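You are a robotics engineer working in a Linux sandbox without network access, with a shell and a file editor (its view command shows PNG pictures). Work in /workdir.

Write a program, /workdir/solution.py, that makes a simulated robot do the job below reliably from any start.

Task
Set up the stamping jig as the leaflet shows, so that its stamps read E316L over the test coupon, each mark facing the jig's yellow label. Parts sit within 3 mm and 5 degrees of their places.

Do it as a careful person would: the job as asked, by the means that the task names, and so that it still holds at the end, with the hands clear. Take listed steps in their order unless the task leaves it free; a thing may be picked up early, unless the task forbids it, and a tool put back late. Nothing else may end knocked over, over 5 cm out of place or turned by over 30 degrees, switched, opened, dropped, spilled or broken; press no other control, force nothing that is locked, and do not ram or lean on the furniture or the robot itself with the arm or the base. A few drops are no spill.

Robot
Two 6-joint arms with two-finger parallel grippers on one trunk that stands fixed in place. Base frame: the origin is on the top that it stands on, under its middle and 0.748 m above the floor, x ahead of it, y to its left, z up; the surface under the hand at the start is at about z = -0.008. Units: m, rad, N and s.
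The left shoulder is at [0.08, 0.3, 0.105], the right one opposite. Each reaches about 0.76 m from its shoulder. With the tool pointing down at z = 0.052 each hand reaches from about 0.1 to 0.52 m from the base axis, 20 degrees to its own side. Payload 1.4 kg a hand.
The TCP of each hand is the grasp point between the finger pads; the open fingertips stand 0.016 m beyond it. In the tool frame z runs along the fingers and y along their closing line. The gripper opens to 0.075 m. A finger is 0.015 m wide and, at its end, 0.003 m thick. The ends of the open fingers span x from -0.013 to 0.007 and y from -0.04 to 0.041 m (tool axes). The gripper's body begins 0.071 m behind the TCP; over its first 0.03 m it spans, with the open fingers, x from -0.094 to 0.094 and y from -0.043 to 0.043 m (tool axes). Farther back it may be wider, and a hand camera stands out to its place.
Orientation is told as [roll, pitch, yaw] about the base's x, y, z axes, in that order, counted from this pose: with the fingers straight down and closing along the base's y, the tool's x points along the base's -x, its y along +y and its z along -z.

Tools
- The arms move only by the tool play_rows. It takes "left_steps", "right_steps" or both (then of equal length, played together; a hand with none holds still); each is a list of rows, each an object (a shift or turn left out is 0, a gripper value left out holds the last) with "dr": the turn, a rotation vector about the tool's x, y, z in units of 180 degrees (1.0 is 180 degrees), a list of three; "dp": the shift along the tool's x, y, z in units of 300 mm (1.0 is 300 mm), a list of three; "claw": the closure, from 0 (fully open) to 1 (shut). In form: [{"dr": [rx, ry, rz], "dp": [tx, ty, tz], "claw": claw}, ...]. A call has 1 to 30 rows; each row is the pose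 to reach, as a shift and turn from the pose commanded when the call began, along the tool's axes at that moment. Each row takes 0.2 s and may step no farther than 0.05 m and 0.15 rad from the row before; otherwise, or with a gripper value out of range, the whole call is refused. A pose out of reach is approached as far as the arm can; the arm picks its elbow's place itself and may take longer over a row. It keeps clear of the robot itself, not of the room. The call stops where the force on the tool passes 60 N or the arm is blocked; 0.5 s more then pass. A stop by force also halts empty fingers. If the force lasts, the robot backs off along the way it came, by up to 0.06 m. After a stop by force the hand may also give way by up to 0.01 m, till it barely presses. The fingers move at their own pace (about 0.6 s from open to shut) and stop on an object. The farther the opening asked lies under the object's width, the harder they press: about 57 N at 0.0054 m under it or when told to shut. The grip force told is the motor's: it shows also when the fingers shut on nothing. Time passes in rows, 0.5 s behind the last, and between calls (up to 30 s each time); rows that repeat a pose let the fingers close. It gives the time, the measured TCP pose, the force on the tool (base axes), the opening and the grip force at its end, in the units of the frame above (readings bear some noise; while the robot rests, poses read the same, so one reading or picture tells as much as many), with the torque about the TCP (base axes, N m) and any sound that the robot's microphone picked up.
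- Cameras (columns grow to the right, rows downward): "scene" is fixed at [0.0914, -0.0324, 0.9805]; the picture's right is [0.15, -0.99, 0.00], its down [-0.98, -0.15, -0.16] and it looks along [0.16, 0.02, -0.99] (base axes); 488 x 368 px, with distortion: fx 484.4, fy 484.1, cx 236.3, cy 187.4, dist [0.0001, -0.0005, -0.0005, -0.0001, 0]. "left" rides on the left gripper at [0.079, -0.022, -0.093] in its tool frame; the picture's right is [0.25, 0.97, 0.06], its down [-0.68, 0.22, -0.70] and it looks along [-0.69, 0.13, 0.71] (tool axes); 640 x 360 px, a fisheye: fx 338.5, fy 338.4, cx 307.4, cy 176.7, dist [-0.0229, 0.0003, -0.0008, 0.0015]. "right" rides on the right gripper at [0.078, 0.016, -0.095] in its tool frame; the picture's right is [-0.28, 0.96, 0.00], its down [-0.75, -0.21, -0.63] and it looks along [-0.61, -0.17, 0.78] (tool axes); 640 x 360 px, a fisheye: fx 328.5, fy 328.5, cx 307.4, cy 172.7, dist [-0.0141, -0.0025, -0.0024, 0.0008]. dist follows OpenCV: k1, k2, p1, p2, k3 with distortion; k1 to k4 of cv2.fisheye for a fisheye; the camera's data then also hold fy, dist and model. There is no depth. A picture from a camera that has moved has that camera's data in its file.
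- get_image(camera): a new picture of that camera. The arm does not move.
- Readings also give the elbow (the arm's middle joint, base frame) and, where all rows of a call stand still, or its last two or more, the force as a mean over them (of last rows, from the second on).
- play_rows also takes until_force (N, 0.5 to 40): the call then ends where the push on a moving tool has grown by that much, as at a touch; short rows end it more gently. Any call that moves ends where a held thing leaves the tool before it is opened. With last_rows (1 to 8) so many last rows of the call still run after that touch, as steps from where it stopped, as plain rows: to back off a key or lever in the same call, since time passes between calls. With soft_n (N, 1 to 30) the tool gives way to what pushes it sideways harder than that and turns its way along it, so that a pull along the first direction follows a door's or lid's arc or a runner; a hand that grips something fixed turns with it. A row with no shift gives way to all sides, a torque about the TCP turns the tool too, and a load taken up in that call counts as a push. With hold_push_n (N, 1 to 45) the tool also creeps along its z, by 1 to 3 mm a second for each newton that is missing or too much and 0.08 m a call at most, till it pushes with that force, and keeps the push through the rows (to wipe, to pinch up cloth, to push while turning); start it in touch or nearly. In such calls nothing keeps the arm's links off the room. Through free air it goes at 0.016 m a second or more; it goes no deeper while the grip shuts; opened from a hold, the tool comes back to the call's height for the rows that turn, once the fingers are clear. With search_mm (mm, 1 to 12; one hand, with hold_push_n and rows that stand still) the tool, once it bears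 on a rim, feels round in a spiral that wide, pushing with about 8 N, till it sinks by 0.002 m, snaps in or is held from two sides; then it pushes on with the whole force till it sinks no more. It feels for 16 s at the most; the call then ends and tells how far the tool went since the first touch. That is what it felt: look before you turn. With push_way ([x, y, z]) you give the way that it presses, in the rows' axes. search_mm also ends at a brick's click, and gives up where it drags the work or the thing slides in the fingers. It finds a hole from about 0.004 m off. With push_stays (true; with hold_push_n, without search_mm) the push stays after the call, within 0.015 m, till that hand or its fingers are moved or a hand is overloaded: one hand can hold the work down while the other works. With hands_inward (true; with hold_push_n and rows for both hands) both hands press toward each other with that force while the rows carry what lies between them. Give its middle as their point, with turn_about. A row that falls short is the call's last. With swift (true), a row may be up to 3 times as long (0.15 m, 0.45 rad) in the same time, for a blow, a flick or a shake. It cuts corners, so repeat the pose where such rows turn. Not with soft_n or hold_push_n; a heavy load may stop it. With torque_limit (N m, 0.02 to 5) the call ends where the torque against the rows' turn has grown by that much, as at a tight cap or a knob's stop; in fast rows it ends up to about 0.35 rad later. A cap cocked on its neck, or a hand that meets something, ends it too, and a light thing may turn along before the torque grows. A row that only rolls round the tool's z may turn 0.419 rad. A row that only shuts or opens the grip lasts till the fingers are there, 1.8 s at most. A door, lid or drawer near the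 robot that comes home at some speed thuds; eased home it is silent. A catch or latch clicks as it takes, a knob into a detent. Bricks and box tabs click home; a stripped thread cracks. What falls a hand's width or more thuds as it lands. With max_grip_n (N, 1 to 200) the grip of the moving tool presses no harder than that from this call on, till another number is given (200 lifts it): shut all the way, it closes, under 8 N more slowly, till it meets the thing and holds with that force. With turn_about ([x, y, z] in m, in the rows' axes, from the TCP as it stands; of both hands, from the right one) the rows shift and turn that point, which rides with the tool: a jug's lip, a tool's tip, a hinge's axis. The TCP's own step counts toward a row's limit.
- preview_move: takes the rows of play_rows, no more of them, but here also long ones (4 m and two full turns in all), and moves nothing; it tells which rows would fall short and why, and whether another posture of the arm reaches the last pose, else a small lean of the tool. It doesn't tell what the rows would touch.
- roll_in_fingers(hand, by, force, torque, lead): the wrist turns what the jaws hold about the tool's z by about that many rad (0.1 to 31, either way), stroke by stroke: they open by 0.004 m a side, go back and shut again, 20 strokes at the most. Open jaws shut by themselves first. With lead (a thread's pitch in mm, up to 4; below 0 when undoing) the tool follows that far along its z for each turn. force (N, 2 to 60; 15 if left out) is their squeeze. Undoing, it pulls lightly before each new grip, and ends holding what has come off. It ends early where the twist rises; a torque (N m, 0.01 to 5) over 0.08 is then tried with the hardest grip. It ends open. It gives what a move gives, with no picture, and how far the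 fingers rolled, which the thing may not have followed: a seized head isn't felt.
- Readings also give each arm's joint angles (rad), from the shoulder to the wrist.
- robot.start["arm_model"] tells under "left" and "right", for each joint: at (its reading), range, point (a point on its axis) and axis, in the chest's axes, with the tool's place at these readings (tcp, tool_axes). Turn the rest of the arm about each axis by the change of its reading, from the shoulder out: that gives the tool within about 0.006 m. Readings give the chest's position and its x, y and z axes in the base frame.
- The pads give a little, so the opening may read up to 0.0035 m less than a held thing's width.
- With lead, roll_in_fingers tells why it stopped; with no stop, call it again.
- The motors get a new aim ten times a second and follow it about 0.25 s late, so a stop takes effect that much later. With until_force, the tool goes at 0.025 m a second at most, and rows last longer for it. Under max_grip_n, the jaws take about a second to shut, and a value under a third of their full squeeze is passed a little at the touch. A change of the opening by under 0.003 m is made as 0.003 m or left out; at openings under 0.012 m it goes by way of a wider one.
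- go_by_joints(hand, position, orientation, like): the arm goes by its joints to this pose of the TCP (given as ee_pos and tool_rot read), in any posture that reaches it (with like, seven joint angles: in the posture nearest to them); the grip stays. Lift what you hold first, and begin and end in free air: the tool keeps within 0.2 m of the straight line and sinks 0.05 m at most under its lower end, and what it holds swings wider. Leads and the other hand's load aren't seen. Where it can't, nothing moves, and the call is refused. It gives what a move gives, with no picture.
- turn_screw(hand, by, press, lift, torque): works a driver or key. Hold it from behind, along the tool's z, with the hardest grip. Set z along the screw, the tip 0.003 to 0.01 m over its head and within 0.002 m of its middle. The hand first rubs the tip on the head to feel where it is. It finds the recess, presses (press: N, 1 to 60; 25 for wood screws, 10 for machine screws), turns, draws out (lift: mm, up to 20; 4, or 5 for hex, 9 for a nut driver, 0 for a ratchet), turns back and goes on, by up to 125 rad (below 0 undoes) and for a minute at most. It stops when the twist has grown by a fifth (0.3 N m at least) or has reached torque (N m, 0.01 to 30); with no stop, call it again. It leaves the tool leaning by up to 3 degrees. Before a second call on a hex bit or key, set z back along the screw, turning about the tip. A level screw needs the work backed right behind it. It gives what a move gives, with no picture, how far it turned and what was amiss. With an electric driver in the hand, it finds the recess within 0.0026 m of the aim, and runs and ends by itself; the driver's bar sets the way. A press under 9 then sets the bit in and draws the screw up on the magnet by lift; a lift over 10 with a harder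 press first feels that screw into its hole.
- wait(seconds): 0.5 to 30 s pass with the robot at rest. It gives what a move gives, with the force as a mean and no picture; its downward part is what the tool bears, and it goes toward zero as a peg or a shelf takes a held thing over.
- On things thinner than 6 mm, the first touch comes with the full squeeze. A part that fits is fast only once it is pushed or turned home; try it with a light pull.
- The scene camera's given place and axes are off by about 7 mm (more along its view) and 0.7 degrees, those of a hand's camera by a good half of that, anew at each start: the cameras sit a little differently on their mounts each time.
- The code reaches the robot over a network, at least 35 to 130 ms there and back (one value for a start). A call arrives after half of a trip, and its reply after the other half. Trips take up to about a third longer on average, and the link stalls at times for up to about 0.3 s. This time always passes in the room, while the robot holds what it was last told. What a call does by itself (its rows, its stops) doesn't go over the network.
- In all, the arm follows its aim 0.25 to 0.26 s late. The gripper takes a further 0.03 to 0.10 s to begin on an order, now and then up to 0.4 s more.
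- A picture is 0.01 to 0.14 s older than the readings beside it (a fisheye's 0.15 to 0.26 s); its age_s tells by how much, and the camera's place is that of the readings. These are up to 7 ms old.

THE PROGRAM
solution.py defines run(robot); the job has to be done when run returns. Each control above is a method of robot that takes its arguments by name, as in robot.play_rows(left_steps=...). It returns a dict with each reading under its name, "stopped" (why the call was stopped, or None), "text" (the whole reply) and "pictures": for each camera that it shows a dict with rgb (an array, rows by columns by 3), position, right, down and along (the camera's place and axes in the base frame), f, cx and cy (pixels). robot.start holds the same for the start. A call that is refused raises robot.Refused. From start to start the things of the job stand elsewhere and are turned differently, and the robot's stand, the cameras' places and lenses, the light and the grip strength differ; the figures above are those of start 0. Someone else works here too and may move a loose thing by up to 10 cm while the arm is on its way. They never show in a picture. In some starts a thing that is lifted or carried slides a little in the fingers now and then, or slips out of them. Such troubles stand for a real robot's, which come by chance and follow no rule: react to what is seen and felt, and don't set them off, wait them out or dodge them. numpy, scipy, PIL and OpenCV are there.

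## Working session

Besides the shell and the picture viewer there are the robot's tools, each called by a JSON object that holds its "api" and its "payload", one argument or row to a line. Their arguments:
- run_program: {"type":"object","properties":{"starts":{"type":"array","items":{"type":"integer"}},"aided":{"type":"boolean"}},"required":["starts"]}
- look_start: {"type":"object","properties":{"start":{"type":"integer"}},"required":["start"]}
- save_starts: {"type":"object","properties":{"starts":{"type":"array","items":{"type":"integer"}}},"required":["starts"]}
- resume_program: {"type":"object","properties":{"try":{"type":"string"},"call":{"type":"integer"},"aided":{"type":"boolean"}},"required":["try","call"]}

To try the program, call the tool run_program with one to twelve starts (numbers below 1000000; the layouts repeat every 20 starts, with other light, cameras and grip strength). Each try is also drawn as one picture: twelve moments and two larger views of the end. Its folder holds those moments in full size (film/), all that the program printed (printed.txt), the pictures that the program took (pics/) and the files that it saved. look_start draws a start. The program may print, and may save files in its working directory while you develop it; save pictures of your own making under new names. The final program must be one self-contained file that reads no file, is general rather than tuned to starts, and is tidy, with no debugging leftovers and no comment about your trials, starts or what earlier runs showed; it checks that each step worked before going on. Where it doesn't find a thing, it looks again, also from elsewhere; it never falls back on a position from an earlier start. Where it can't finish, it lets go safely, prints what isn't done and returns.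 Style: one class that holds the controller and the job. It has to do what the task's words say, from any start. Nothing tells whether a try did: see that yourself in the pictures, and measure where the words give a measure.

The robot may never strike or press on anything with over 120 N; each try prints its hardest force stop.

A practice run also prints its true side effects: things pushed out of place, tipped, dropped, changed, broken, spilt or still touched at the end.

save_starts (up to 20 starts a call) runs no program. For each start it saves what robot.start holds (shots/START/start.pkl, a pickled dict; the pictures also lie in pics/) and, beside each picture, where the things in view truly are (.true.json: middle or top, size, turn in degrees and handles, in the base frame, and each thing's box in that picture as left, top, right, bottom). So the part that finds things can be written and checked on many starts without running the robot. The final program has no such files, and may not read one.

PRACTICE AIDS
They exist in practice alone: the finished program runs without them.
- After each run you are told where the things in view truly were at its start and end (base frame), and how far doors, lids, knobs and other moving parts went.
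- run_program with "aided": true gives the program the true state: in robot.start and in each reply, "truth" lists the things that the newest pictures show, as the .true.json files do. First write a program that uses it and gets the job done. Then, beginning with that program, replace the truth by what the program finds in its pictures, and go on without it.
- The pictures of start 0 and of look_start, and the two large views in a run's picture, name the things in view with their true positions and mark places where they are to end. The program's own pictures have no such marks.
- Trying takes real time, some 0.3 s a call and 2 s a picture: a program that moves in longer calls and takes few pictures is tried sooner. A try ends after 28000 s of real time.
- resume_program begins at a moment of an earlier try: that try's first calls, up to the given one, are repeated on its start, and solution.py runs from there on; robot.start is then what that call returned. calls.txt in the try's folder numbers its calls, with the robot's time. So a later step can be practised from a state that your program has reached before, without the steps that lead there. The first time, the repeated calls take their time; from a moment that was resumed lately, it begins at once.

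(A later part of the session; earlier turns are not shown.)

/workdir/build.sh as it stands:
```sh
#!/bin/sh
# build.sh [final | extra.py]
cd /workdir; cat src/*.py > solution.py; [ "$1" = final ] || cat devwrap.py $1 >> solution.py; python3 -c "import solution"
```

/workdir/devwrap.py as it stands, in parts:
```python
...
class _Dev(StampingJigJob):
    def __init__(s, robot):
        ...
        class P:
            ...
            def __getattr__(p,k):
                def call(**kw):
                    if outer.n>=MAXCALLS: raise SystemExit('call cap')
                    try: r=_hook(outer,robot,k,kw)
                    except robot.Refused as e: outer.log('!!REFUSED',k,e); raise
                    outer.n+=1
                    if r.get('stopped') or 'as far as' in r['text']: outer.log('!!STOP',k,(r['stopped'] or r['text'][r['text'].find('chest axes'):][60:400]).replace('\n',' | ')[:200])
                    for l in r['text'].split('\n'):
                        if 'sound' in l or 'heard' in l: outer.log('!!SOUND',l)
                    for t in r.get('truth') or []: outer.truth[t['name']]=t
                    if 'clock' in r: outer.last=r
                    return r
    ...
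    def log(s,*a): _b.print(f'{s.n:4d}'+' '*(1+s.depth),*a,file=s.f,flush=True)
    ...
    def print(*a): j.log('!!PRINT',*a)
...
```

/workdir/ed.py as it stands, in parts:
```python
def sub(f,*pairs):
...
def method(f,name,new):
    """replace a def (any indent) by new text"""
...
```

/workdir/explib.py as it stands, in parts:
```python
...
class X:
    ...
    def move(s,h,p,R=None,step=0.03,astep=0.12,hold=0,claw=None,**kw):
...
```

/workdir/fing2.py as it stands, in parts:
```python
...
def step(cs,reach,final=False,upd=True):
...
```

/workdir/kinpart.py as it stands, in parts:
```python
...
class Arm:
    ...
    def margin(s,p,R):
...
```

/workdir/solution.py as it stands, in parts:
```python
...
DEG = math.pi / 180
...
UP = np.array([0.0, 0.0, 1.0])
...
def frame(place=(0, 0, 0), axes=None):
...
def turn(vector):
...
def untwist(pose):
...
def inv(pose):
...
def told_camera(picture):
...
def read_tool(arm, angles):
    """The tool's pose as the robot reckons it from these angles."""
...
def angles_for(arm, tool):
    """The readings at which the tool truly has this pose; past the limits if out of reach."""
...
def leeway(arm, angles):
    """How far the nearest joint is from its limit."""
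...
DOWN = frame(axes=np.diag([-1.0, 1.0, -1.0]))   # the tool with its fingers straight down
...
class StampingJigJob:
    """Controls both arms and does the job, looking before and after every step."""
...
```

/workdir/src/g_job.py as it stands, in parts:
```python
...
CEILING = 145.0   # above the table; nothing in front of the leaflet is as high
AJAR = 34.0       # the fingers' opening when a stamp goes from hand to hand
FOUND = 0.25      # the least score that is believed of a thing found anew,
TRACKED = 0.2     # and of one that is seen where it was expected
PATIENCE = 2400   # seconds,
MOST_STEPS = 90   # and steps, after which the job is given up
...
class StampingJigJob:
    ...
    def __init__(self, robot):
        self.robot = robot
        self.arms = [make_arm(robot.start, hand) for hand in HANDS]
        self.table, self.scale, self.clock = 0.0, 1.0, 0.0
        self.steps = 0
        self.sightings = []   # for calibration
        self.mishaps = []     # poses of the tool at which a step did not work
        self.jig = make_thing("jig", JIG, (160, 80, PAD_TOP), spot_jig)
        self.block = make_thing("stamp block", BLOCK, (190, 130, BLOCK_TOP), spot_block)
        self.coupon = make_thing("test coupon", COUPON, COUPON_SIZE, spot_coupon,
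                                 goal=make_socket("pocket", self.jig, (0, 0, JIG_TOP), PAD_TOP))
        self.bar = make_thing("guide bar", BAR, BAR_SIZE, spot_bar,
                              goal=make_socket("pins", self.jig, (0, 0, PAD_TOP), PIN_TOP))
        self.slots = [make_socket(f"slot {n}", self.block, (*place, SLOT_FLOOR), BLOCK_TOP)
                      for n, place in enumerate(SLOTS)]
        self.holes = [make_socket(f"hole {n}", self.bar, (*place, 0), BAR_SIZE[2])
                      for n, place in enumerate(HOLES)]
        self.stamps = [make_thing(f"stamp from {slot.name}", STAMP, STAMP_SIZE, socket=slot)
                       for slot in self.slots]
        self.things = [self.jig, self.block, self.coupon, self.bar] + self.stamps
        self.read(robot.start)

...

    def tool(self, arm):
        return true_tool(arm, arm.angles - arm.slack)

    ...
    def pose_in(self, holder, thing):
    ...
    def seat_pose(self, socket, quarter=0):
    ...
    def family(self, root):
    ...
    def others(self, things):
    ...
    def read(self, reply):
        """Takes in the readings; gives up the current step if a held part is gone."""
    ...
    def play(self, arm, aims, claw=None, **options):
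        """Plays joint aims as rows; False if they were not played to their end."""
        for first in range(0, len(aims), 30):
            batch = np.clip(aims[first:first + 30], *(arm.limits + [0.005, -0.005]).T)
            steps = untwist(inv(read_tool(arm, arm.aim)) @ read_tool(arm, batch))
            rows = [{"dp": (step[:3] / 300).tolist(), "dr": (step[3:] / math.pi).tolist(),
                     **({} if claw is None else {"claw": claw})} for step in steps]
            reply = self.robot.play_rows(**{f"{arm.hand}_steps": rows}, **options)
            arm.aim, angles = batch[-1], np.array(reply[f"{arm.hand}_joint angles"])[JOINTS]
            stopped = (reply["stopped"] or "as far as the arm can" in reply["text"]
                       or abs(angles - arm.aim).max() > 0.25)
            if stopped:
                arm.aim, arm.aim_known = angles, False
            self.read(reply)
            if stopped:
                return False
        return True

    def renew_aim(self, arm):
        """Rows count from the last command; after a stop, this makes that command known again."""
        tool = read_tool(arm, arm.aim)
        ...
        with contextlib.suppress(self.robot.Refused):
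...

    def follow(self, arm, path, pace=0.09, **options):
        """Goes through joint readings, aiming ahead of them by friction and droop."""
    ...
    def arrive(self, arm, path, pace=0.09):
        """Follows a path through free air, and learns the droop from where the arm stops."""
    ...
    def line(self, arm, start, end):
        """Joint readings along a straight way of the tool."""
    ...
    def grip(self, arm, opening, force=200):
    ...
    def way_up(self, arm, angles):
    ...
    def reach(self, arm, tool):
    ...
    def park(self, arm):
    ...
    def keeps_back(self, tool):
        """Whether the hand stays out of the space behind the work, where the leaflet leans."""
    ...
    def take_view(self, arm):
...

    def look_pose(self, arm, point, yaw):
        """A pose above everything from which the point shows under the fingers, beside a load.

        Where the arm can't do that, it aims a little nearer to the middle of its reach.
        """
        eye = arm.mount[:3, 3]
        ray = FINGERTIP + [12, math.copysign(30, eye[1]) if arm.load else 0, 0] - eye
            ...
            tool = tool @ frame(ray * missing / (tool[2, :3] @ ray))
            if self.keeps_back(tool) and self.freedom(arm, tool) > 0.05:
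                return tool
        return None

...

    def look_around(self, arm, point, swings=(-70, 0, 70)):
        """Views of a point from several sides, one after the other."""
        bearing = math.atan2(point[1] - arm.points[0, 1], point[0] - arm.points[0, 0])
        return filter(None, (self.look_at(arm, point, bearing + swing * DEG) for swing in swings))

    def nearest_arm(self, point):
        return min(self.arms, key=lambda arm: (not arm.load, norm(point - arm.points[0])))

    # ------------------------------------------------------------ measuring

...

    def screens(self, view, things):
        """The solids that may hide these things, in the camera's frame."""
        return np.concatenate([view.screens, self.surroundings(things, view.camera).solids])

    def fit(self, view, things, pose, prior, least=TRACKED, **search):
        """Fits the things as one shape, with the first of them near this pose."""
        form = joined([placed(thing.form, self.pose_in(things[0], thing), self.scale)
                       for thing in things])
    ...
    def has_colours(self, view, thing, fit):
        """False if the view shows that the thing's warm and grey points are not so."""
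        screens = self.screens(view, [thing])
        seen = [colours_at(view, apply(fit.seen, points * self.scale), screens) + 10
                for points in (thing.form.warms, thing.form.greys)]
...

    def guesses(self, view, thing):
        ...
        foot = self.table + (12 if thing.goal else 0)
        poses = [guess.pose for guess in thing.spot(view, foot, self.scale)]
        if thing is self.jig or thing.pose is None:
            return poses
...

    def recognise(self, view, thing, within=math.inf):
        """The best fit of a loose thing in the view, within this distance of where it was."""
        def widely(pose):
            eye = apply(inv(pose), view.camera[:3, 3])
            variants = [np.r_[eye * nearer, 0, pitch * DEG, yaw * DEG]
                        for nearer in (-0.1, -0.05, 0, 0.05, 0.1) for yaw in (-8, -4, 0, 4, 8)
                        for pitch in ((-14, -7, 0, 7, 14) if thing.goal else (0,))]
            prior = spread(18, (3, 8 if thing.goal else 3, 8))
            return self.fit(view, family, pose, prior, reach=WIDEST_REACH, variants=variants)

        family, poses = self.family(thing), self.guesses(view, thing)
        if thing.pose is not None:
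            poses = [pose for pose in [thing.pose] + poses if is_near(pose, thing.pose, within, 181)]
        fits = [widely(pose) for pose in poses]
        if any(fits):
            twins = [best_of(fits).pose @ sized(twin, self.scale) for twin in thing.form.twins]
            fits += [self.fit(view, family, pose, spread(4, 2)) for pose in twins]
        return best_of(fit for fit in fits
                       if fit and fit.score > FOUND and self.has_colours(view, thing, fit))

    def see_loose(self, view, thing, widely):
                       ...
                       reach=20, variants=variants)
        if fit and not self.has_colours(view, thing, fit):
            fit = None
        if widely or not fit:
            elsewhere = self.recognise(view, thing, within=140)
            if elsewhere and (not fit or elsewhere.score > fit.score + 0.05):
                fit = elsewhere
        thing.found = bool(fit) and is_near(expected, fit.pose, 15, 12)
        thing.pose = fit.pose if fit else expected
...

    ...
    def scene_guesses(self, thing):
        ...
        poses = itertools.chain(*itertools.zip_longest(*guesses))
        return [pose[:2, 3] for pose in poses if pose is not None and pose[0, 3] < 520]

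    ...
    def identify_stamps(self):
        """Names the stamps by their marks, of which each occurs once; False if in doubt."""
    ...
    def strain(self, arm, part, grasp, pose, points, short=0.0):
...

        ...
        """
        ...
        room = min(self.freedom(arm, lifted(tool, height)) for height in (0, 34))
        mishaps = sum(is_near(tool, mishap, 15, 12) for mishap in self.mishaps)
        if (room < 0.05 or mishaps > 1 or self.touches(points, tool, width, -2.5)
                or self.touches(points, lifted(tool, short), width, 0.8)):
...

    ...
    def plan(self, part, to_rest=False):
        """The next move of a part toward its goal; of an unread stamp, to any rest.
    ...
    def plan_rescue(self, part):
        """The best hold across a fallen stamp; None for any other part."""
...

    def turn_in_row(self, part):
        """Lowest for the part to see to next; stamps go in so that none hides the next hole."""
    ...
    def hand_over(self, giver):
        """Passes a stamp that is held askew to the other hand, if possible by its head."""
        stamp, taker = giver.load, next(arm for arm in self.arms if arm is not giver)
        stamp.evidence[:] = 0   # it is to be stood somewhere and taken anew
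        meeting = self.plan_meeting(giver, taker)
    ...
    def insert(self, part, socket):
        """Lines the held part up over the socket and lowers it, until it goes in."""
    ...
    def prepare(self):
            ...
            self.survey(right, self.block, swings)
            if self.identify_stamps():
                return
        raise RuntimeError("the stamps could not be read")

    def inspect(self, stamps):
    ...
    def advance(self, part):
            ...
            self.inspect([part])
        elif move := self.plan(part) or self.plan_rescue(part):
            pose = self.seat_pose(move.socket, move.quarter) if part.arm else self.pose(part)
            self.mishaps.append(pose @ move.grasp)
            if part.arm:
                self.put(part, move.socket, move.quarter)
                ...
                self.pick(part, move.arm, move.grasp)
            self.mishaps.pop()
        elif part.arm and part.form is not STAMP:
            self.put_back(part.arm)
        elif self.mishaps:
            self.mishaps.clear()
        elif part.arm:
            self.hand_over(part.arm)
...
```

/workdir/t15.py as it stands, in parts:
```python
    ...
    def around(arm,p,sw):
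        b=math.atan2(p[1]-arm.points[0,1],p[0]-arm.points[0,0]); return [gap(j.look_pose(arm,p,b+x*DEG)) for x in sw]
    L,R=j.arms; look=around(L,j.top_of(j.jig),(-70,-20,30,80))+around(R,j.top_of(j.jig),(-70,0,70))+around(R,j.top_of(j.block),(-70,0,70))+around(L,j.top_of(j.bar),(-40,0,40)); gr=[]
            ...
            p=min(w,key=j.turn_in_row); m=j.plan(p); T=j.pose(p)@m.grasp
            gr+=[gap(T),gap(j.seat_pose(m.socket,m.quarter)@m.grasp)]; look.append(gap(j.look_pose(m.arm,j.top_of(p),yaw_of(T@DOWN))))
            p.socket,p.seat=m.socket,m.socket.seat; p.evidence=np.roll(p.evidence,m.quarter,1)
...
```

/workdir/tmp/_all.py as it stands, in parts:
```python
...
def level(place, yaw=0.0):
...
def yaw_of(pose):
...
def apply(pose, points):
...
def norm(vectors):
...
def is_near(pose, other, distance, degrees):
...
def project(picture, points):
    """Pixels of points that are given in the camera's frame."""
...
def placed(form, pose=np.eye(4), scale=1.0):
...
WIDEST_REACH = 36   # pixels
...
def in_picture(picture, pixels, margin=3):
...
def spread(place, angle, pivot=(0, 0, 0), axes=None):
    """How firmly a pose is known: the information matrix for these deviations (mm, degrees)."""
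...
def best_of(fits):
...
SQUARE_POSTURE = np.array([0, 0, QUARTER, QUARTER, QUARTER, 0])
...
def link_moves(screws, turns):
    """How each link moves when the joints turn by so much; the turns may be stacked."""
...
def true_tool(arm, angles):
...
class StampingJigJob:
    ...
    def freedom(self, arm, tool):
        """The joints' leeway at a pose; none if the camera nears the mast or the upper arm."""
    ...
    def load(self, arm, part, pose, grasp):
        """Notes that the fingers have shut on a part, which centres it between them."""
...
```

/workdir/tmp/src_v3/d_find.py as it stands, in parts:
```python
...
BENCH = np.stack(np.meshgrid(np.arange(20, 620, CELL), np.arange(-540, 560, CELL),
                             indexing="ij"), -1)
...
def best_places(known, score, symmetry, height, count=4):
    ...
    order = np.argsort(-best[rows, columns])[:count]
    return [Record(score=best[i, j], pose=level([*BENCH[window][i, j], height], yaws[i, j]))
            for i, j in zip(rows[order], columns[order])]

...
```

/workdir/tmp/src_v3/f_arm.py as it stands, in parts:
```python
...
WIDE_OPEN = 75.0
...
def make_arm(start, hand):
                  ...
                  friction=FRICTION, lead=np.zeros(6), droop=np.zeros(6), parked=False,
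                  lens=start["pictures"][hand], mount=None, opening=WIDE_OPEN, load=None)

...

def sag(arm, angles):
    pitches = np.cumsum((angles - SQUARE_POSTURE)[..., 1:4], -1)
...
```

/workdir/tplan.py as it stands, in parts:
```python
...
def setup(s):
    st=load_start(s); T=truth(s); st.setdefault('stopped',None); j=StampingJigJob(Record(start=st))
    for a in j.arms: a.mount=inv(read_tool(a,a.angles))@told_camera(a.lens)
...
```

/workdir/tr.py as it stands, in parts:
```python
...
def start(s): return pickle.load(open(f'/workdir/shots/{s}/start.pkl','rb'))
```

```bash
cd /workdir && grep -h -B3 'LOWER.*bar' runs/016*/log.txt runs/011*/log.txt| grep settle | sed 's/  */ /g' | cut -c1-150 | head -20; cat src/*.py > solution.py && cat >> solution.py <<'E'

def run(robot):
    import pickle
    j=StampingJigJob(robot); rng=np.random.default_rng(0); out=[]
    for a in j.arms: a.mount=inv(read_tool(a,a.angles))@told_camera(a.lens)
    for i in range(360):
        arm=j.arms[i%2]; side=np.sign(arm.points[0,1])
        while True:
            b=-side*rng.uniform(-30,95)*DEG; z=rng.choice([5,5,30,70,140]); yaw=b+rng.uniform(-115,115)*DEG; t=rng.normal(size=2)*.25
            r0,r1=(260,90) if i%3 else (200,440)
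            if not i%3: b=-side*rng.uniform(60,90)*DEG
            T=[frame(np.r_[arm.points[0,:2]+r*np.array([math.cos(b),math.sin(b)]),z],turn(np.r_[t,0])@turn(UP*yaw))@DOWN for r in np.linspace(r0,r1,22)]
            A=[angles_for(arm,x) for x in T]
            if min(leeway(arm,a) for a in A[:12])>.03: break
        A=np.vstack([np.linspace(arm.angles,A[0],9)[1:],A])
        steps=untwist(inv(read_tool(arm,arm.aim))@read_tool(arm,A))
        try: r=robot.preview_move(**{arm.hand+'_steps':[{'dp':(s[:3]/300).tolist(),'dr':(s[3:]/math.pi).tolist()} for s in steps]})
        except robot.Refused as e: continue
        out.append((i%2,A,r['text']))
    pickle.dump(out,open('prev.pkl','wb'))
E
```

```text
 143 settle True 3 [-0.4 0.7 -0.2 -0.5 0.1 0. ] -> [ 0.5 -0.1 -0.9 -0.7 -0.1 0. ] droop [ -1. -21. -13. 15. -14. 2.] [ 4. 11. 7. 4. 8. 5.]
 125 settle True 5 [ 0.9 -0. 0.4 -0.6 0.9 0.2] -> [-0.3 0.1 0.1 -0.6 0.7 0.1] droop [ -2. -30. -12. 23. -0. -0.] [ 4. 10. 7. 6. 7. 6.]
 219 settle False 20 [-2.9 0.4 0.2 -0.2 0.1 0.3] -> [-0.8 -0.7 0.1 -0.6 -0.5 0.1] droop [ -1. -25. -25. -5. -29. -2.] [ 5. 13. 10. 9. 10. 7.]
 137 settle True 10 [0.1 6.3 0.5 1.1 0.1 0.4] -> [ 0.2 0. 0.1 -0.3 0.2 0.1] droop [ -4. -15. -18. -5. 20. -2.] [5. 8. 7. 8. 7. 6.]
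 151 settle True 2 [ 0.8 0.5 0.5 0.5 -0.2 0. ] -> [-0.1 0.4 0.6 0.5 0. 0. ] droop [ -1. -20. -18. 17. -14. -0.] [ 5. 12. 7. 5. 7. 6.]
 152 settle True 19 [ 0.2 -0.1 -0.2 -1.5 -0.5 0. ] -> [-0.1 0.2 -0.2 -1.4 -0.5 0. ] droop [ -1. -26. -18. 13. 22. -0.] [ 4. 13. 7. 6. 7. 6.]
 183 settle True 3 [ 0.8 0.9 2.5 -0.1 -0.8 0.5] -> [-0.1 0. 1.1 -0.6 -0.6 -0. ] droop [ 1. -15. -13. 4. -16. 2.] [ 4. 14. 8. 7. 6. 6.]
```

{"api": "run_program", "payload": {
  "starts": [0],
  "aided": true
}}

```text
start 0: the program ran to its end; ended at 21 s after 360 calls; force stops 0; side effects: none; picture: runs/018_start0/film.png
truly, at the start (base frame, m): stamping jig base middle [0.247, 0.008, 0.023], turned -7.0 degrees; test coupon middle [0.223, 0.258, 0.014], turned 99.0 degrees; guide bar middle [0.314, 0.25, 0.021], turned -85.0 degrees; green stamp middle [0.277, -0.173, 0.034], turned 81.0 degrees; white stamp middle [0.27, -0.215, 0.034], turned 81.0 degrees; blue stamp middle [0.337, -0.226, 0.034], turned 81.0 degrees; yellow stamp middle [0.291, -0.087, 0.034], turned 81.0 degrees; red stamp middle [0.351, -0.141, 0.034], turned 81.0 degrees; pink stamp middle [0.344, -0.184, 0.034], turned -99.0 degrees; turntable base middle [0.45, 0.416, 0.039], turned -112.0 degrees; guide board middle [0.274, 0.234, 0.001], turned -90.0 degrees; stamp block middle [0.314, -0.157, 0.006], turned -99.0 degrees; purple stamp middle [0.284, -0.13, 0.034], turned -99.0 degrees; orange stamp middle [0.358, -0.098, 0.034], turned -99.0 degrees; leaflet middle [0.557, 0.108, 0.125], turned -82.0 degrees; blanket middle [0.227, 0.623, 0.014], its own corners [[0.146, 0.607, -0.005], [0.258, 0.561, -0.007], [0.326, 0.544, -0.007], [0.267, 0.719, -0.007]], 18% lying open
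truly, at the end (base frame, m): stamping jig base middle [0.247, 0.008, 0.023], turned -7.0 degrees; test coupon middle [0.223, 0.258, 0.014], turned 99.0 degrees; guide bar middle [0.314, 0.25, 0.021], turned -85.0 degrees; green stamp middle [0.277, -0.173, 0.034], turned 81.0 degrees; white stamp middle [0.27, -0.215, 0.034], turned 81.0 degrees; blue stamp middle [0.337, -0.226, 0.034], turned 81.0 degrees; yellow stamp middle [0.291, -0.087, 0.034], turned 81.0 degrees; red stamp middle [0.351, -0.141, 0.034], turned 81.0 degrees; pink stamp middle [0.344, -0.184, 0.034], turned -99.0 degrees; turntable base middle [0.45, 0.416, 0.039], turned -112.0 degrees; guide board middle [0.274, 0.234, 0.001], turned -90.0 degrees; stamp block middle [0.314, -0.157, 0.006], turned -99.0 degrees; purple stamp middle [0.284, -0.13, 0.034], turned -99.0 degrees; orange stamp middle [0.358, -0.098, 0.034], turned -99.0 degrees; leaflet middle [0.557, 0.108, 0.125], turned -82.0 degrees; blanket middle [0.227, 0.623, 0.014], its own corners [[0.146, 0.607, -0.005], [0.258, 0.561, -0.007], [0.326, 0.544, -0.007], [0.267, 0.719, -0.007]], 18% lying open
```

```bash
cd /workdir && cat > t17.py <<'E'
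from tplan import *
import re,collections
j=setup(0); D=pickle.load(open('runs/018_start0/prev.pkl','rb')); why=collections.Counter(); B=[]; OK=[]
def feats(arm,a):
    T=read_tool(arm,a); cam=(T@arm.mount)[:3,3]
    ua=apply(link_moves(arm.screws,a-SQUARE_POSTURE)[1],np.linspace(arm.points[1],arm.points[2],9))
    base=np.linspace(arm.points[0]*[1,1,0],arm.points[0]*[1,1,0]+UP*110,6); mast=np.linspace((0,0,0),(0,0,400),21)
    pts={'cam':cam[None],'tip':apply(T,[[0,0,0],[0,0,-40]]),'body':apply(T,[[x,0,-85] for x in (-80,-40,0,40,80)]),'ax':apply(T,[[0,0,-z] for z in(100,140,180)])}
    return {k+'-'+n:int(norm(p[:,None]-o).min()) for k,p in pts.items() for n,o in(('ua',ua),('base',base),('mast',mast))},T
for i,A,t in D:
    m=re.search(r'\(row (\d+): ([^;]*);',t); arm=j.arms[i]
    k=int(m.group(1))-1 if m else 30; why[m and m.group(2)]+=1
    OK+=[(i,a) for a in A[7:k]]
    if m and 'meet' in m.group(2) and k>8: B.append((i,A[k],m.group(2)))
if __name__=='__main__':
    print(why); F=[feats(j.arms[i],a)[0] for i,a in OK]; print({k:min(f[k] for f in F) for k in F[0]})
    for i,a,w in B[:60]:
        f,T=feats(j.arms[i],a); print(w[-8:],T[:3,3].round(),*f.values(),round(j.freedom(j.arms[i],true_tool(j.arms[i],a)),2))
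E
python3 t17.py
```

```text
Counter({"the arm would meet the robot's body": 225, None: 83, 'joint 4 at its end (1 is at the shoulder)': 48, 'joint 6 at its end (1 is at the shoulder)': 4})
{'cam-ua': 47, 'cam-base': 67, 'cam-mast': 8, 'tip-ua': 70, 'tip-base': 90, 'tip-mast': 62, 'body-ua': 38, 'body-base': 49, 'body-mast': 9, 'ax-ua': 65, 'ax-base': 80, 'ax-mast': 35}
t's body [ 163. -189.    8.] 68 81 283 143 148 237 85 97 161 126 145 193 -1.0
t's body [102. 171.  75.] 157 171 142 109 129 195 115 131 162 121 135 190 0.32
t's body [ 211. -248.    8.] 166 179 378 151 157 315 133 150 227 138 156 281 0.43
t's body [ 153. -286.   73.] 44 81 289 81 94 324 33 68 304 108 128 330 -1.0
t's body [150. 275.  72.] 45 91 312 82 93 305 59 94 279 112 134 283 -1.0
t's body [101. 154.  34.] 106 120 274 137 152 184 124 140 115 138 157 194 0.51
t's body [ 168. -279.   73.] 143 156 270 97 110 325 115 129 262 122 138 342 0.21
t's body [ 62. -71.   9.] 119 138 185 212 223 94 125 141 102 191 217 136 0.77
t's body [  94. -212.   32.] 74 86 237 88 94 217 55 67 177 95 114 170 -1.0
t's body [ 71. 167.  76.] 86 91 240 97 112 181 69 71 223 84 95 234 0.44
t's body [ 138. -169.    9.] 191 207 143 145 152 218 126 145 139 135 154 220 0.44
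t's body [140. 224.  74.] 151 161 181 96 110 263 114 129 189 123 137 262 0.21
t's body [ 156. -355.    7.] 51 62 329 111 111 387 36 49 327 99 119 408 -1.0
t's body [176. 274.   8.] 193 208 295 125 119 323 110 128 275 129 149 321 0.13
t's body [ 88. -83.  10.] 115 133 206 199 211 121 130 146 54 175 196 131 0.65
t's body [ 79. 209. 144.] 86 136 308 84 99 223 102 137 161 133 157 229 0.0
t's body [ 150. -221.   10.] 113 122 193 110 113 267 87 99 202 85 103 267 0.33
t's body [156. 268.  73.] 146 158 410 87 102 310 116 131 256 127 142 337 0.07
t's body [ 75.  30. 147.] 285 343 15 292 332 76 273 325 8 253 340 65 -1.0
t's body [ 130. -183.   34.] 55 70 237 118 134 220 40 58 208 115 134 209 -1.0
t's body [62. 85.  8.] 160 200 108 215 215 105 146 182 112 207 246 115 0.41
t's body [ 241. -319.   37.] 128 130 411 146 153 376 108 121 288 66 75 304 0.06
t's body [162. 238.   9.] 156 169 183 113 117 274 95 115 184 97 117 227 0.35
t's body [ 111. -166.   33.] 122 134 269 134 143 195 129 146 114 141 160 182 0.44
t's body [ 172. -362.    9.] 65 73 377 118 122 393 82 91 386 96 115 370 -1.0
t's body [140. 171.   9.] 210 227 120 148 152 208 122 140 118 144 164 164 0.03
t's body [ 130. -239.  145.] 168 175 184 84 99 268 128 137 188 138 148 258 0.0
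t's body [66. 82. 10.] 166 177 149 195 206 105 149 157 101 163 182 116 0.52
t's body [ 140. -180.   35.] 107 117 315 122 137 228 109 125 155 111 128 236 0.45
t's body [161. 313.  32.] 142 153 332 101 102 351 107 123 316 113 131 386 0.34
t's body [ 160. -220.   34.] 108 115 209 107 121 272 86 99 217 96 113 281 0.45
t's body [127. 193.  33.] 59 72 246 111 124 230 42 53 260 106 125 268 -1.0
t's body [  80. -157.   37.] 73 78 243 109 123 176 62 67 196 74 86 218 -1.0
t's body [ 147. -268.  144.] 86 132 358 84 99 303 97 131 245 131 152 298 0.03
t's body [212. 353.   9.] 58 74 363 147 155 406 79 91 385 127 146 386 -1.0
t's body [244. 238.  11.] 75 80 305 167 176 338 88 88 326 117 131 335 -1.0
t's body [127. -52.  75.] 159 205 172 234 256 126 172 213 74 218 268 90 0.37
t's body [ 90. 194.  74.] 128 138 185 93 110 213 101 112 205 116 129 210 0.27
t's body [112. -30.  35.] 172 198 111 253 272 102 167 192 86 222 271 54 0.58
t's body [ 137. -246.   73.] 45 87 277 81 94 282 34 73 289 110 131 292 -1.0
t's body [ 106. -129.   76.] 63 77 237 143 163 166 57 74 155 138 154 194 -1.0
t's body [152. 317.  32.] 154 169 307 99 94 351 112 131 291 119 139 358 0.22
t's body [ 151. -238.    8.] 145 151 166 113 110 261 105 122 178 106 125 188 0.42
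t's body [184. 326.  75.] 157 169 452 106 126 374 109 125 307 126 140 383 0.21
t's body [ 174. -175.   13.] 89 78 319 139 144 247 95 97 188 64 73 258 0.14
t's body [ 171. -309.    9.] 110 119 413 107 110 353 90 108 299 89 108 358 0.35
t's body [134. 229.  74.] 111 119 197 83 102 260 86 97 217 107 120 243 0.26
t's body [ 177. -324.   34.] 149 163 316 106 119 366 105 124 304 109 126 355 0.4
t's body [210. 273.  75.] 59 78 303 127 147 343 58 75 324 138 154 340 -1.0
t's body [ 134. -188.    7.] 63 82 237 138 134 215 62 81 166 140 160 164 -1.0
t's body [222. 391.  35.] 65 85 376 159 176 444 80 98 395 144 163 426 -1.0
t's body [ 134. -198.   73.] 65 89 290 104 121 228 82 98 141 115 131 196 -1.0
t's body [ 159. -248.    8.] 97 107 379 112 111 294 99 113 262 103 123 324 0.46
t's body [124. 110.   8.] 98 115 193 186 195 153 95 112 103 169 190 121 0.68
t's body [101. 164.   7.] 139 155 241 152 142 179 153 170 97 163 183 140 0.42
t's body [ 155. -338.   34.] 73 76 293 85 98 371 55 60 291 77 93 371 -1.0
t's body [172. 298.   9.] 115 125 242 107 110 333 85 99 245 90 110 297 0.4
t's body [178. 302.  73.] 54 78 280 102 118 340 43 69 302 120 140 306 -1.0
t's body [ 180. -289.    9.] 65 68 251 109 111 325 56 50 267 81 100 273 -1.0
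t's body [ 211. -314.   77.] 127 136 272 112 132 361 100 114 272 103 117 306 0.45
```

```bash
cd /workdir && cat > tmp/e.py <<'E'
import sys; sys.path.insert(0,'/workdir')
from ed import *
G='g_job.py'
sub('/workdir/devwrap.py',"(r['stopped'] or r['text'][r['text'].find('chest axes'):][60:400])","(r['stopped'] or r['text'][r['text'].find('as far as'):].split('\\n')[0])")
method(G,'renew_aim','''
    def recover(self, arm):
        """Gets clear after a stop, and makes the command that rows count from known again."""
        if not self.follow(arm, self.way_up(arm, arm.angles)):
            tool = self.tool(arm)
            outward = (tool[:3, 3] - arm.points[0]) * [1, 1, 0]
            away = frame(25 * (outward / norm(outward) + [1, 0, 1])) @ tool
            self.follow(arm, self.line(arm, tool, away))
        tool = read_tool(arm, arm.aim)
        orientation = Rotation.from_matrix((tool @ DOWN)[:3, :3]).as_euler("xyz")
        with contextlib.suppress(self.robot.Refused):
            self.read(self.robot.go_by_joints(
                hand=arm.hand, position=(tool[:3, 3] / 1000).tolist(),
                orientation=orientation.tolist(), like=np.insert(arm.aim, 2, 0).tolist()))
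            arm.aim_known = True
''')
method(G,'travel','''
    def route(self, arm, tool):
        """Up, across above everything, and down to a pose."""
        up, down = self.way_up(arm, arm.angles), self.way_up(arm, angles_for(arm, tool))
        across = [self.way_up(arm, angles)[-1] for angles in np.linspace(up[-1], down[-1], 7)[1:-1]]
        return up + across + down[-1:] * 2 + down[::-1]

    def travel(self, arm, tool):
        arm.parked = False
        if not arm.aim_known:
            self.recover(arm)
        return self.arrive(arm, self.route(arm, tool))

    def has_free_way(self, arm, tool):
        """Parks the other arm, and asks whether this one would meet the robot on its route."""
        self.park(self.other(arm))
        if not arm.aim_known:
            self.recover(arm)
        route = np.array(self.route(arm, tool))
        rows = rows_to(arm, route[np.linspace(0, len(route) - 1, 30).astype(int)])
        return "would meet" not in self.robot.preview_move(**{f"{arm.hand}_steps": rows})["text"]
''')
sub(G,'''            steps = untwist(inv(read_tool(arm, arm.aim)) @ read_tool(arm, batch))
            rows = [{"dp": (step[:3] / 300).tolist(), "dr": (step[3:] / math.pi).tolist(),
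                     **({} if claw is None else {"claw": claw})} for step in steps]
''','''            rows = rows_to(arm, batch, claw)
''',
'''            if self.keeps_back(tool) and self.freedom(arm, tool) > 0.05:
                return tool
''','''            camera = tool @ arm.mount
            if (all(norm(camera[:3, 3] - other) > 60 for other in used) and self.keeps_back(tool)
                    and in_picture(arm.lens, project(arm.lens, apply(inv(camera), point)), 55)
                    and self.freedom(arm, tool) > 0.05 and self.has_free_way(arm, tool)):
                return tool
''','def look_pose(self, arm, point, yaw):','def look_pose(self, arm, point, yaw, used):',
'''        Where the arm can't do that, it aims a little nearer to the middle of its reach.
''','''        Where the arm can't do that, it aims a little nearer to the middle of its reach.
        The camera keeps away from the places that were used before.
''',
'''        self.mishaps = []     # poses of the tool at which a step did not work
''','''        self.calibrated = False
''',
'''        mishaps = sum(is_near(tool, mishap, 15, 12) for mishap in self.mishaps)
''','''        mishaps = sum(is_near(tool, mishap, 15, 12) for mishap in arm.mishaps + 2 * arm.barred)
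''',
'''        stamp, taker = giver.load, next(arm for arm in self.arms if arm is not giver)
''','''        stamp, taker = giver.load, self.other(giver)
''',
'''    def tool(self, arm):''','''    def other(self, arm):
        return next(other for other in self.arms if other is not arm)

    def tool(self, arm):''',
'''            if self.identify_stamps():
                return
''','''            if self.identify_stamps():
                self.calibrated = True
                return
''',
'''        elif move := self.plan(part) or self.plan_rescue(part):
            pose = self.seat_pose(move.socket, move.quarter) if part.arm else self.pose(part)
            self.mishaps.append(pose @ move.grasp)
''','''        elif move := self.choose_move(part):
            move.arm.mishaps.append(move.tool)
''','            self.mishaps.pop()','            move.arm.mishaps.pop()',
'''        elif self.mishaps:
            self.mishaps.clear()
''','''        elif any(arm.mishaps for arm in self.arms):
            for arm in self.arms:
                arm.mishaps.clear()
''',
'''    def turn_in_row(self, part):''','''    def choose_move(self, part):
        """The best next move on which the arm keeps clear of the robot itself."""
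        while move := self.plan(part) or self.plan_rescue(part):
            pose = self.seat_pose(move.socket, move.quarter) if part.arm else self.pose(part)
            move.tool = pose @ move.grasp
            if self.has_free_way(move.arm, move.tool):
                break
            move.arm.barred.append(move.tool)
        return move

    def turn_in_row(self, part):''',
'''        return [pose[:2, 3] for pose in poses if pose is not None and pose[0, 3] < 520]''','''        return [pose[:2, 3] for pose in poses if pose is not None]''',
'''        poses = [guess.pose for guess in thing.spot(view, foot, self.scale)]
''','''        poses = [pose for pose in thing.spot(view, foot, self.scale) if pose[0, 3] < FARTHEST]
''',
'''AJAR = 34.0 ''','''FARTHEST = 490.0  # what shows farther ahead is a drawing on the leaflet
AJAR = 34.0 ''')
sub('d_find.py','''    return [Record(score=best[i, j], pose=level([*BENCH[window][i, j], height], yaws[i, j]))
''','''    return [level([*BENCH[window][i, j], height], yaws[i, j])
''')
sub('f_arm.py','''lens=start["pictures"][hand], mount=None, opening=WIDE_OPEN, load=None)''','''lens=start["pictures"][hand], mount=None, opening=WIDE_OPEN, load=None,
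                  mishaps=[], barred=[])   # tool poses where a step failed, or the robot is in the way''',
'''def sag(arm, angles):''','''def rows_to(arm, aims, claw=None):
    """The rows that take the arm from its last command through these joint aims."""
    steps = untwist(inv(read_tool(arm, arm.aim)) @ read_tool(arm, aims))
    return [{"dp": (step[:3] / 300).tolist(), "dr": (step[3:] / math.pi).tolist(),
             **({} if claw is None else {"claw": claw})} for step in steps]


def sag(arm, angles):''')
method(G,'look_at','''
    def look_at(self, arm, point, yaw, used=()):
        """Moves so that the camera sees the point, and gives the view; None if it can't."""
        tool = self.look_pose(arm, point, yaw, used)
        if tool is None or not self.travel(arm, tool):
            return None
        if not arm.load and arm.opening < WIDE_OPEN - 5:
            self.grip(arm, WIDE_OPEN)
        return self.take_view(arm)
''')
method(G,'look_around','''
    def look_around(self, arm, point, swings=(-70, 0, 70)):
        """Views of a point from several sides, one after the other."""
        bearing, used = math.atan2(*(point - arm.points[0])[1::-1]), []
        for swing in swings:
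            if view := self.look_at(arm, point, bearing + swing * DEG, used):
                used.append(view.camera[:3, 3])
                yield view
''')
method(G,'screens','''
    def screens(self, view, things):
        """The solids that may hide these things, in the camera's frame; a load with a margin."""
        return np.concatenate([view.screens] + [
            placed(other.form, inv(view.camera) @ self.pose(other), self.scale).solids
            - [0, 0, 0, 0.8 if other.arm else 0] for other in self.others(things)])
''')
sub(G,'''        screens = self.screens(view, [thing])
        seen = [colours_at''','''        family = self.family(thing)
        screens = np.concatenate([self.screens(view, family)] + [
            placed(part.form, fit.seen @ self.pose_in(thing, part), self.scale).solids
            for part in family if part is not thing]) - [0, 0, 0, 3]
        seen = [colours_at''',
'''            variants = [np.r_[eye * nearer, 0, pitch * DEG, yaw * DEG]
                        for nearer in (-0.1, -0.05, 0, 0.05, 0.1) for yaw in (-8, -4, 0, 4, 8)
                        for pitch in ((-14, -7, 0, 7, 14) if thing.goal else (0,))]
            prior = spread(18, (3, 8 if thing.goal else 3, 8))
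            return self.fit(view, family, pose, prior, reach=WIDEST_REACH, variants=variants)
''','''            variants = [np.r_[eye * nearer, 0, pitch * DEG, yaw * DEG]
                        for nearer in (-0.1, -0.05, 0, 0.05, 0.1) for yaw in (-8, -4, 0, 4, 8)
                        for pitch in ((-14, -7, 0, 7, 14) if thing.goal else (0,))]
            prior = spread(18, (3, 8 if thing.goal else 3, 8))
            return self.fit(view, family, pose, prior, reach=WIDEST_REACH, variants=variants)

        def is_plausible(fit):
            on_table = level(np.r_[fit.pose[:2, 3], self.table], yaw_of(fit.pose))
            return (fit.score > FOUND and self.has_colours(view, thing, fit)
                    and (thing.goal or not self.calibrated or is_near(fit.pose, on_table, 16, 4.5))
                    and (within is None or is_near(fit.pose, thing.pose, within, 100)))
''','''        if thing.pose is not None:
            poses = [pose for pose in [thing.pose] + poses if is_near(pose, thing.pose, within, 181)]
''','''        if thing.pose is not None:
            poses = [pose for pose in [thing.pose] + poses
                     if within is None or is_near(pose, thing.pose, within, 181)]
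''','''        return best_of(fit for fit in fits
                       if fit and fit.score > FOUND and self.has_colours(view, thing, fit))
''','''        return best_of(fit for fit in fits if fit and is_plausible(fit))
''','within=math.inf','within=None',
'''        if fit and not self.has_colours(view, thing, fit):
            fit = None
''','''        if fit and thing is self.coupon and not self.has_colours(view, thing, fit):
            fit = None
''','''            if elsewhere and (not fit or elsewhere.score > fit.score + 0.05):
                fit = elsewhere
''','''            if elsewhere and (not fit or elsewhere.score > fit.score + 0.05):
                fit = best_of([fit, elsewhere])
''')
E
python3 tmp/e.py && ./build.sh && grep -n "spot_\|\.spot(" t*.py | head; grep -n "has_free_way\|\.park(" src/g_job.py
```

```text
t10.py:15:    G=spot_stamp(views,sc,MARKS[k][0],place,j.scale)
t10.py:16:    neg=[(o.name[-1],round(float(spot_stamp(views,sc,MARKS[o.name[-1]][0],place,j.scale)[0].score),2)) for o in j.stamps if o.socket and o.name[-1] in TEXT]
t11.py:10:        for g in spot_stamp(views,sc,MARKS[k][0],place,j.scale):
t12.py:16:    g=next((g for g in spot_stamp(views,sc,MARKS['L'][0],place,j.scale) if norm(others-apply(g.pose,UP*40)).min()>40),None)
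t13.py:8:    g=spot_stamp(views,sc,MARKS[k][0],place,j.scale)[0]; f=j.fit_in_views(views,st,g.pose)
t2.py:13:    print([(round(c.score,2),c.pose[:2,3],round(yaw_of(c.pose)/DEG)) for c in spot_coupon(v,16,1.0)],truth(s)['test coupon']['centre'])
t3.py:16:    form,spot=(JIG,spot_jig) if 'jig' in e['tag'] else (FULL,spot_block)
t7.py:12:        t=time.time(); fs=[widely(p) for p in [e[8]@e[4]]+[g.pose for g in spot_coupon(v,12,e[3])]]; b=best_of(fs)
tfind.py:5:SP={'stamping jig base':(spot_jig,0,360),'test coupon':(spot_coupon,20,180),'guide bar':(spot_bar,20,180),'stamp block':(spot_block,0,180)}
233:    def has_free_way(self, arm, tool):
235:        self.park(self.other(arm))
328:                    and self.freedom(arm, tool) > 0.05 and self.has_free_way(arm, tool)):
497:            self.park(arm)
790:            if self.has_free_way(move.arm, move.tool):
859:        self.park(taker)
868:            self.park(empty)
1002:            self.park(arm)
```

```bash
cd /workdir && cat > x_slip.py <<'E'
MAXCALLS=1100
_done=set(); _rng=None; _want=None
def _hook(j,robot,k,kw):
    global _rng,_want
    for arm in getattr(j,'arms',[]):
        rows=k=='play_rows' and kw.get(arm.hand+'_steps')
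        if rows and arm.load and len(rows)>12:
            if _rng is None:
                _rng=np.random.default_rng(int(j.jig.pose[0,3]*100)); _want={'test coupon','guide bar'}|{'stamp '+c for c in _rng.choice(list('E316L'),2,replace=False)}
            if arm.load.name in _want-_done and j.pose(arm.load)[2,3]>arm.load.pose[2,3]+15:
                _done.add(arm.load.name); n=int(_rng.integers(4,min(len(rows)-3,24)))
                rows=rows[:n]+[{**r,'claw':max(0,.8-arm.opening/75)} for r in rows[n:n+3]]+[{**rows[n+2],'claw':1}]*3
                j.log('!!FORCED SLIP',arm.load.name,n); return {**robot.play_rows(**{arm.hand+'_steps':rows}),'stopped':'left the tool'}
    return getattr(robot,k)(**kw)
E
python3 - <<'E'
import sys; sys.path.insert(0,'/workdir')
from ed import *
sub('g_job.py','PATIENCE = 2400','PATIENCE = 3600')
sub('/workdir/tplan.py','j=StampingJigJob(Record(start=st))','j=StampingJigJob(Record(start=st)); j.has_free_way=lambda *a:True')
sub('/workdir/t15.py','b+x*DEG)','b+x*DEG,[])','yaw_of(T@DOWN))))','yaw_of(T@DOWN),[])))')
E
python3 t15.py 5 18; ./build.sh x_slip.py
```

```text
5 look [214, 274, 271, 275, 303, 285, 222, 176, 206, 204, 177, 196, 175, 265, 177, 222, 161, 227, 246, 216] grasp 79 any 89 | 18 look [179, 180, 207, 179, 212, 203, 119, 153, 154, 133, 175, 192, 159, 250, 171, 163, 131, 83, 143, 85, 203, 93, 163] grasp 57 any 29 | 
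```

{"api": "run_program", "payload": {
  "starts": [1,4,7,8],
  "aided": true
}}

```text
start 1: the program crashed; ended at 2367 s after 1100 calls; force stops 0; side effects: none; picture: runs/019_start1/film.png
truly, at the start (base frame, m): stamping jig base middle [0.21, 0.011, 0.033], turned -20.0 degrees; test coupon middle [0.226, 0.181, 0.024], turned 87.0 degrees; guide bar middle [0.28, 0.193, 0.029], turned -82.0 degrees; green stamp middle [0.216, -0.236, 0.045], turned 82.0 degrees; white stamp middle [0.28, -0.292, 0.045], turned -98.0 degrees; blue stamp middle [0.209, -0.282, 0.045], turned 82.0 degrees; yellow stamp middle [0.294, -0.201, 0.045], turned 82.0 degrees; red stamp middle [0.229, -0.144, 0.045], turned -11.0 degrees; pink stamp middle [0.287, -0.246, 0.045], turned -98.0 degrees; turntable base middle [0.482, 0.388, 0.047], turned -66.0 degrees; orange stamp middle [0.3, -0.155, 0.045], turned -98.0 degrees; leaflet middle [0.503, -0.139, 0.132], turned -82.0 degrees; stamp block middle [0.255, -0.218, 0.015], turned -98.0 degrees; guide board middle [0.266, 0.179, 0.009], turned -93.0 degrees; purple stamp middle [0.222, -0.19, 0.045], turned -98.0 degrees; blanket middle [0.296, 0.581, 0.021], its own corners [[0.213, 0.58, 0.003], [0.316, 0.515, 0.0], [0.38, 0.487, 0.0], [0.352, 0.669, 0.0]], 18% lying open
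truly, at the end (base frame, m): stamping jig base middle [0.21, 0.011, 0.033], turned -20.0 degrees; test coupon middle [0.21, 0.01, 0.034], turned 160.0 degrees; guide bar middle [0.21, 0.011, 0.05], turned -20.0 degrees; green stamp middle [0.229, 0.004, 0.08], turned -21.0 degrees; white stamp middle [0.249, -0.003, 0.08], turned -20.0 degrees; blue stamp middle [0.138, -0.289, 0.021], turned 172.0 degrees; yellow stamp middle [0.21, 0.011, 0.08], turned -21.0 degrees; red stamp middle [0.171, 0.025, 0.08], turned -21.0 degrees; purple stamp middle [0.222, -0.19, 0.045], turned -98.0 degrees; pink stamp middle [0.287, -0.246, 0.045], turned -98.0 degrees; stamp block middle [0.255, -0.218, 0.015], turned -98.0 degrees; orange stamp middle [0.3, -0.155, 0.045], turned -98.0 degrees; blanket middle [0.296, 0.581, 0.021], its own corners [[0.213, 0.58, 0.003], [0.316, 0.515, 0.0], [0.38, 0.487, 0.0], [0.352, 0.669, 0.0]], 18% lying open; guide board middle [0.273, 0.18, 0.009], turned -91.0 degrees; turntable base middle [0.482, 0.388, 0.047], turned -66.0 degrees; leaflet middle [0.503, -0.139, 0.132], turned -82.0 degrees
call cap

start 4: the program crashed; ended at 2721 s after 1100 calls; force stops 0; side effects: st guide was dropped, not set down; picture: runs/019_start4/film.png
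truly, at the start (base frame, m): stamping jig base middle [0.295, -0.013, 0.024], turned 4.0 degrees; test coupon middle [0.258, 0.242, 0.019], turned 100.0 degrees; guide bar middle [0.328, 0.244, 0.024], turned -75.0 degrees; green stamp middle [0.304, -0.258, 0.035], turned 101.0 degrees; white stamp middle [0.37, -0.245, 0.035], turned -167.0 degrees; blue stamp middle [0.279, -0.131, 0.035], turned 101.0 degrees; yellow stamp middle [0.296, -0.216, 0.035], turned 101.0 degrees; red stamp middle [0.353, -0.161, 0.035], turned 101.0 degrees; pink stamp middle [0.361, -0.203, 0.035], turned -79.0 degrees; guide board middle [0.295, 0.247, 0.004], turned -82.0 degrees; stamp block middle [0.324, -0.188, 0.008], turned -79.0 degrees; purple stamp middle [0.287, -0.174, 0.035], turned -79.0 degrees; orange stamp middle [0.345, -0.118, 0.035], turned -79.0 degrees; turntable base middle [0.497, 0.478, 0.036], turned -44.0 degrees; leaflet middle [0.61, -0.033, 0.126], turned -82.0 degrees; blanket middle [0.286, 0.633, 0.015], its own corners [[0.205, 0.622, -0.004], [0.314, 0.57, -0.006], [0.381, 0.549, -0.006], [0.332, 0.727, -0.006]], 18% lying open
truly, at the end (base frame, m): stamping jig base middle [0.295, -0.013, 0.024], turned 4.0 degrees; test coupon middle [0.296, -0.013, 0.025], turned -176.0 degrees; guide bar middle [0.257, 0.097, 0.008], turned 13.0 degrees; green stamp middle [0.304, -0.258, 0.035], turned 101.0 degrees; white stamp middle [0.37, -0.245, 0.035], turned -167.0 degrees; blue stamp middle [0.279, -0.131, 0.035], turned 101.0 degrees; yellow stamp middle [0.296, -0.216, 0.035], turned 101.0 degrees; red stamp middle [0.353, -0.161, 0.035], turned 101.0 degrees; guide board middle [0.295, 0.247, 0.004], turned -82.0 degrees; purple stamp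 middle [0.287, -0.174, 0.035], turned -79.0 degrees; pink stamp middle [0.361, -0.203, 0.035], turned -79.0 degrees; orange stamp middle [0.345, -0.118, 0.035], turned -79.0 degrees; stamp block middle [0.324, -0.188, 0.008], turned -79.0 degrees; leaflet middle [0.61, -0.033, 0.126], turned -82.0 degrees
call cap

start 7: the program crashed; ended at 2600 s after 1100 calls; force stops 0; side effects: none; picture: runs/019_start7/film.png
truly, at the start (base frame, m): stamping jig base middle [0.285, 0.02, 0.027], turned 5.0 degrees; test coupon middle [0.248, 0.185, 0.02], turned -96.0 degrees; guide bar middle [0.328, 0.187, 0.026], turned 90.0 degrees; green stamp middle [0.222, -0.234, 0.037], turned 89.0 degrees; white stamp middle [0.225, -0.151, 0.037], turned 84.0 degrees; blue stamp middle [0.286, -0.278, 0.037], turned 89.0 degrees; yellow stamp middle [0.288, -0.194, 0.037], turned 89.0 degrees; red stamp middle [0.221, -0.276, 0.037], turned 89.0 degrees; pink stamp middle [0.287, -0.236, 0.037], turned -91.0 degrees; turntable base middle [0.396, 0.386, 0.041], turned -115.0 degrees; stamp block middle [0.255, -0.214, 0.01], turned -91.0 degrees; purple stamp middle [0.223, -0.192, 0.037], turned -91.0 degrees; orange stamp middle [0.29, -0.152, 0.037], turned -91.0 degrees; guide board middle [0.279, 0.204, 0.007], turned -94.0 degrees; leaflet middle [0.505, -0.062, 0.129], turned -100.0 degrees; blanket middle [0.298, 0.602, 0.018], its own corners [[0.216, 0.6, 0.0], [0.318, 0.536, -0.003], [0.382, 0.507, -0.003], [0.354, 0.689, -0.003]], 18% lying open
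truly, at the end (base frame, m): stamping jig base middle [0.285, 0.02, 0.027], turned 5.0 degrees; test coupon middle [0.284, 0.02, 0.027], turned 5.0 degrees; guide bar middle [0.285, 0.02, 0.042], turned -175.0 degrees; green stamp middle [0.303, 0.021, 0.069], turned 4.0 degrees; white stamp middle [0.322, 0.023, 0.069], turned 5.0 degrees; blue stamp middle [0.266, 0.018, 0.069], turned 5.0 degrees; yellow stamp middle [0.285, 0.02, 0.069], turned 5.0 degrees; red stamp middle [0.221, -0.276, 0.037], turned 89.0 degrees; purple stamp middle [0.223, -0.192, 0.037], turned -91.0 degrees; pink stamp middle [0.287, -0.236, 0.037], turned -91.0 degrees; stamp block middle [0.255, -0.214, 0.01], turned -91.0 degrees; orange stamp middle [0.29, -0.152, 0.037], turned -91.0 degrees; turntable base middle [0.396, 0.386, 0.041], turned -115.0 degrees; guide board middle [0.279, 0.204, 0.007], turned -94.0 degrees; blanket middle [0.298, 0.602, 0.018], its own corners [[0.216, 0.6, 0.0], [0.318, 0.536, -0.003], [0.382, 0.507, -0.003], [0.354, 0.689, -0.003]], 18% lying open; leaflet middle [0.505, -0.062, 0.129], turned -100.0 degrees
call cap

start 8: the program crashed; ended at 2663 s after 1100 calls; force stops 0; side effects: st guide was dropped, not set down; st coupon was dropped, not set down; picture: runs/019_start8/film.png
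truly, at the start (base frame, m): stamping jig base middle [0.342, -0.034, 0.021], turned 177.0 degrees; test coupon middle [0.302, 0.157, 0.016], turned 82.0 degrees; guide bar middle [0.389, 0.155, 0.021], turned -103.0 degrees; green stamp middle [0.24, -0.233, 0.031], turned 75.0 degrees; white stamp middle [0.229, -0.273, 0.031], turned 75.0 degrees; blue stamp middle [0.262, -0.152, 0.031], turned 75.0 degrees; yellow stamp middle [0.313, -0.209, 0.031], turned 75.0 degrees; red stamp middle [0.292, -0.29, 0.031], turned 75.0 degrees; pink stamp middle [0.302, -0.249, 0.031], turned -105.0 degrees; turntable base middle [0.505, 0.314, 0.036], turned -98.0 degrees; orange stamp middle [0.324, -0.169, 0.031], turned -105.0 degrees; stamp block middle [0.277, -0.221, 0.005], turned -105.0 degrees; guide board middle [0.34, 0.152, 0.001], turned -98.0 degrees; purple stamp middle [0.251, -0.193, 0.031], turned -105.0 degrees; leaflet middle [0.567, -0.15, 0.123], turned -105.0 degrees; blanket middle [0.445, 0.556, 0.012], its own corners [[0.364, 0.568, -0.006], [0.455, 0.488, -0.008], [0.514, 0.449, -0.008], [0.514, 0.634, -0.008]], 18% lying open
truly, at the end (base frame, m): stamping jig base middle [0.342, -0.035, 0.021], turned 176.0 degrees; test coupon middle [0.341, -0.035, 0.021], turned 176.0 degrees; guide bar middle [0.288, 0.024, 0.005], turned -4.0 degrees; green stamp middle [0.24, -0.233, 0.031], turned 75.0 degrees; white stamp middle [0.229, -0.273, 0.031], turned 75.0 degrees; blue stamp middle [0.262, -0.152, 0.031], turned 75.0 degrees; yellow stamp middle [0.313, -0.209, 0.031], turned 75.0 degrees; red stamp middle [0.292, -0.29, 0.031], turned 75.0 degrees; purple stamp middle [0.251, -0.193, 0.031], turned -105.0 degrees; orange stamp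 middle [0.324, -0.169, 0.031], turned -105.0 degrees; pink stamp middle [0.302, -0.249, 0.031], turned -105.0 degrees; stamp block middle [0.277, -0.221, 0.005], turned -105.0 degrees; blanket middle [0.445, 0.556, 0.012], its own corners [[0.364, 0.568, -0.006], [0.455, 0.488, -0.008], [0.514, 0.449, -0.008], [0.514, 0.634, -0.008]], 18% lying open; guide board middle [0.34, 0.153, 0.001], turned -98.0 degrees; turntable base middle [0.505, 0.314, 0.036], turned -98.0 degrees; leaflet middle [0.567, -0.15, 0.123], turned -105.0 degrees
call cap
```

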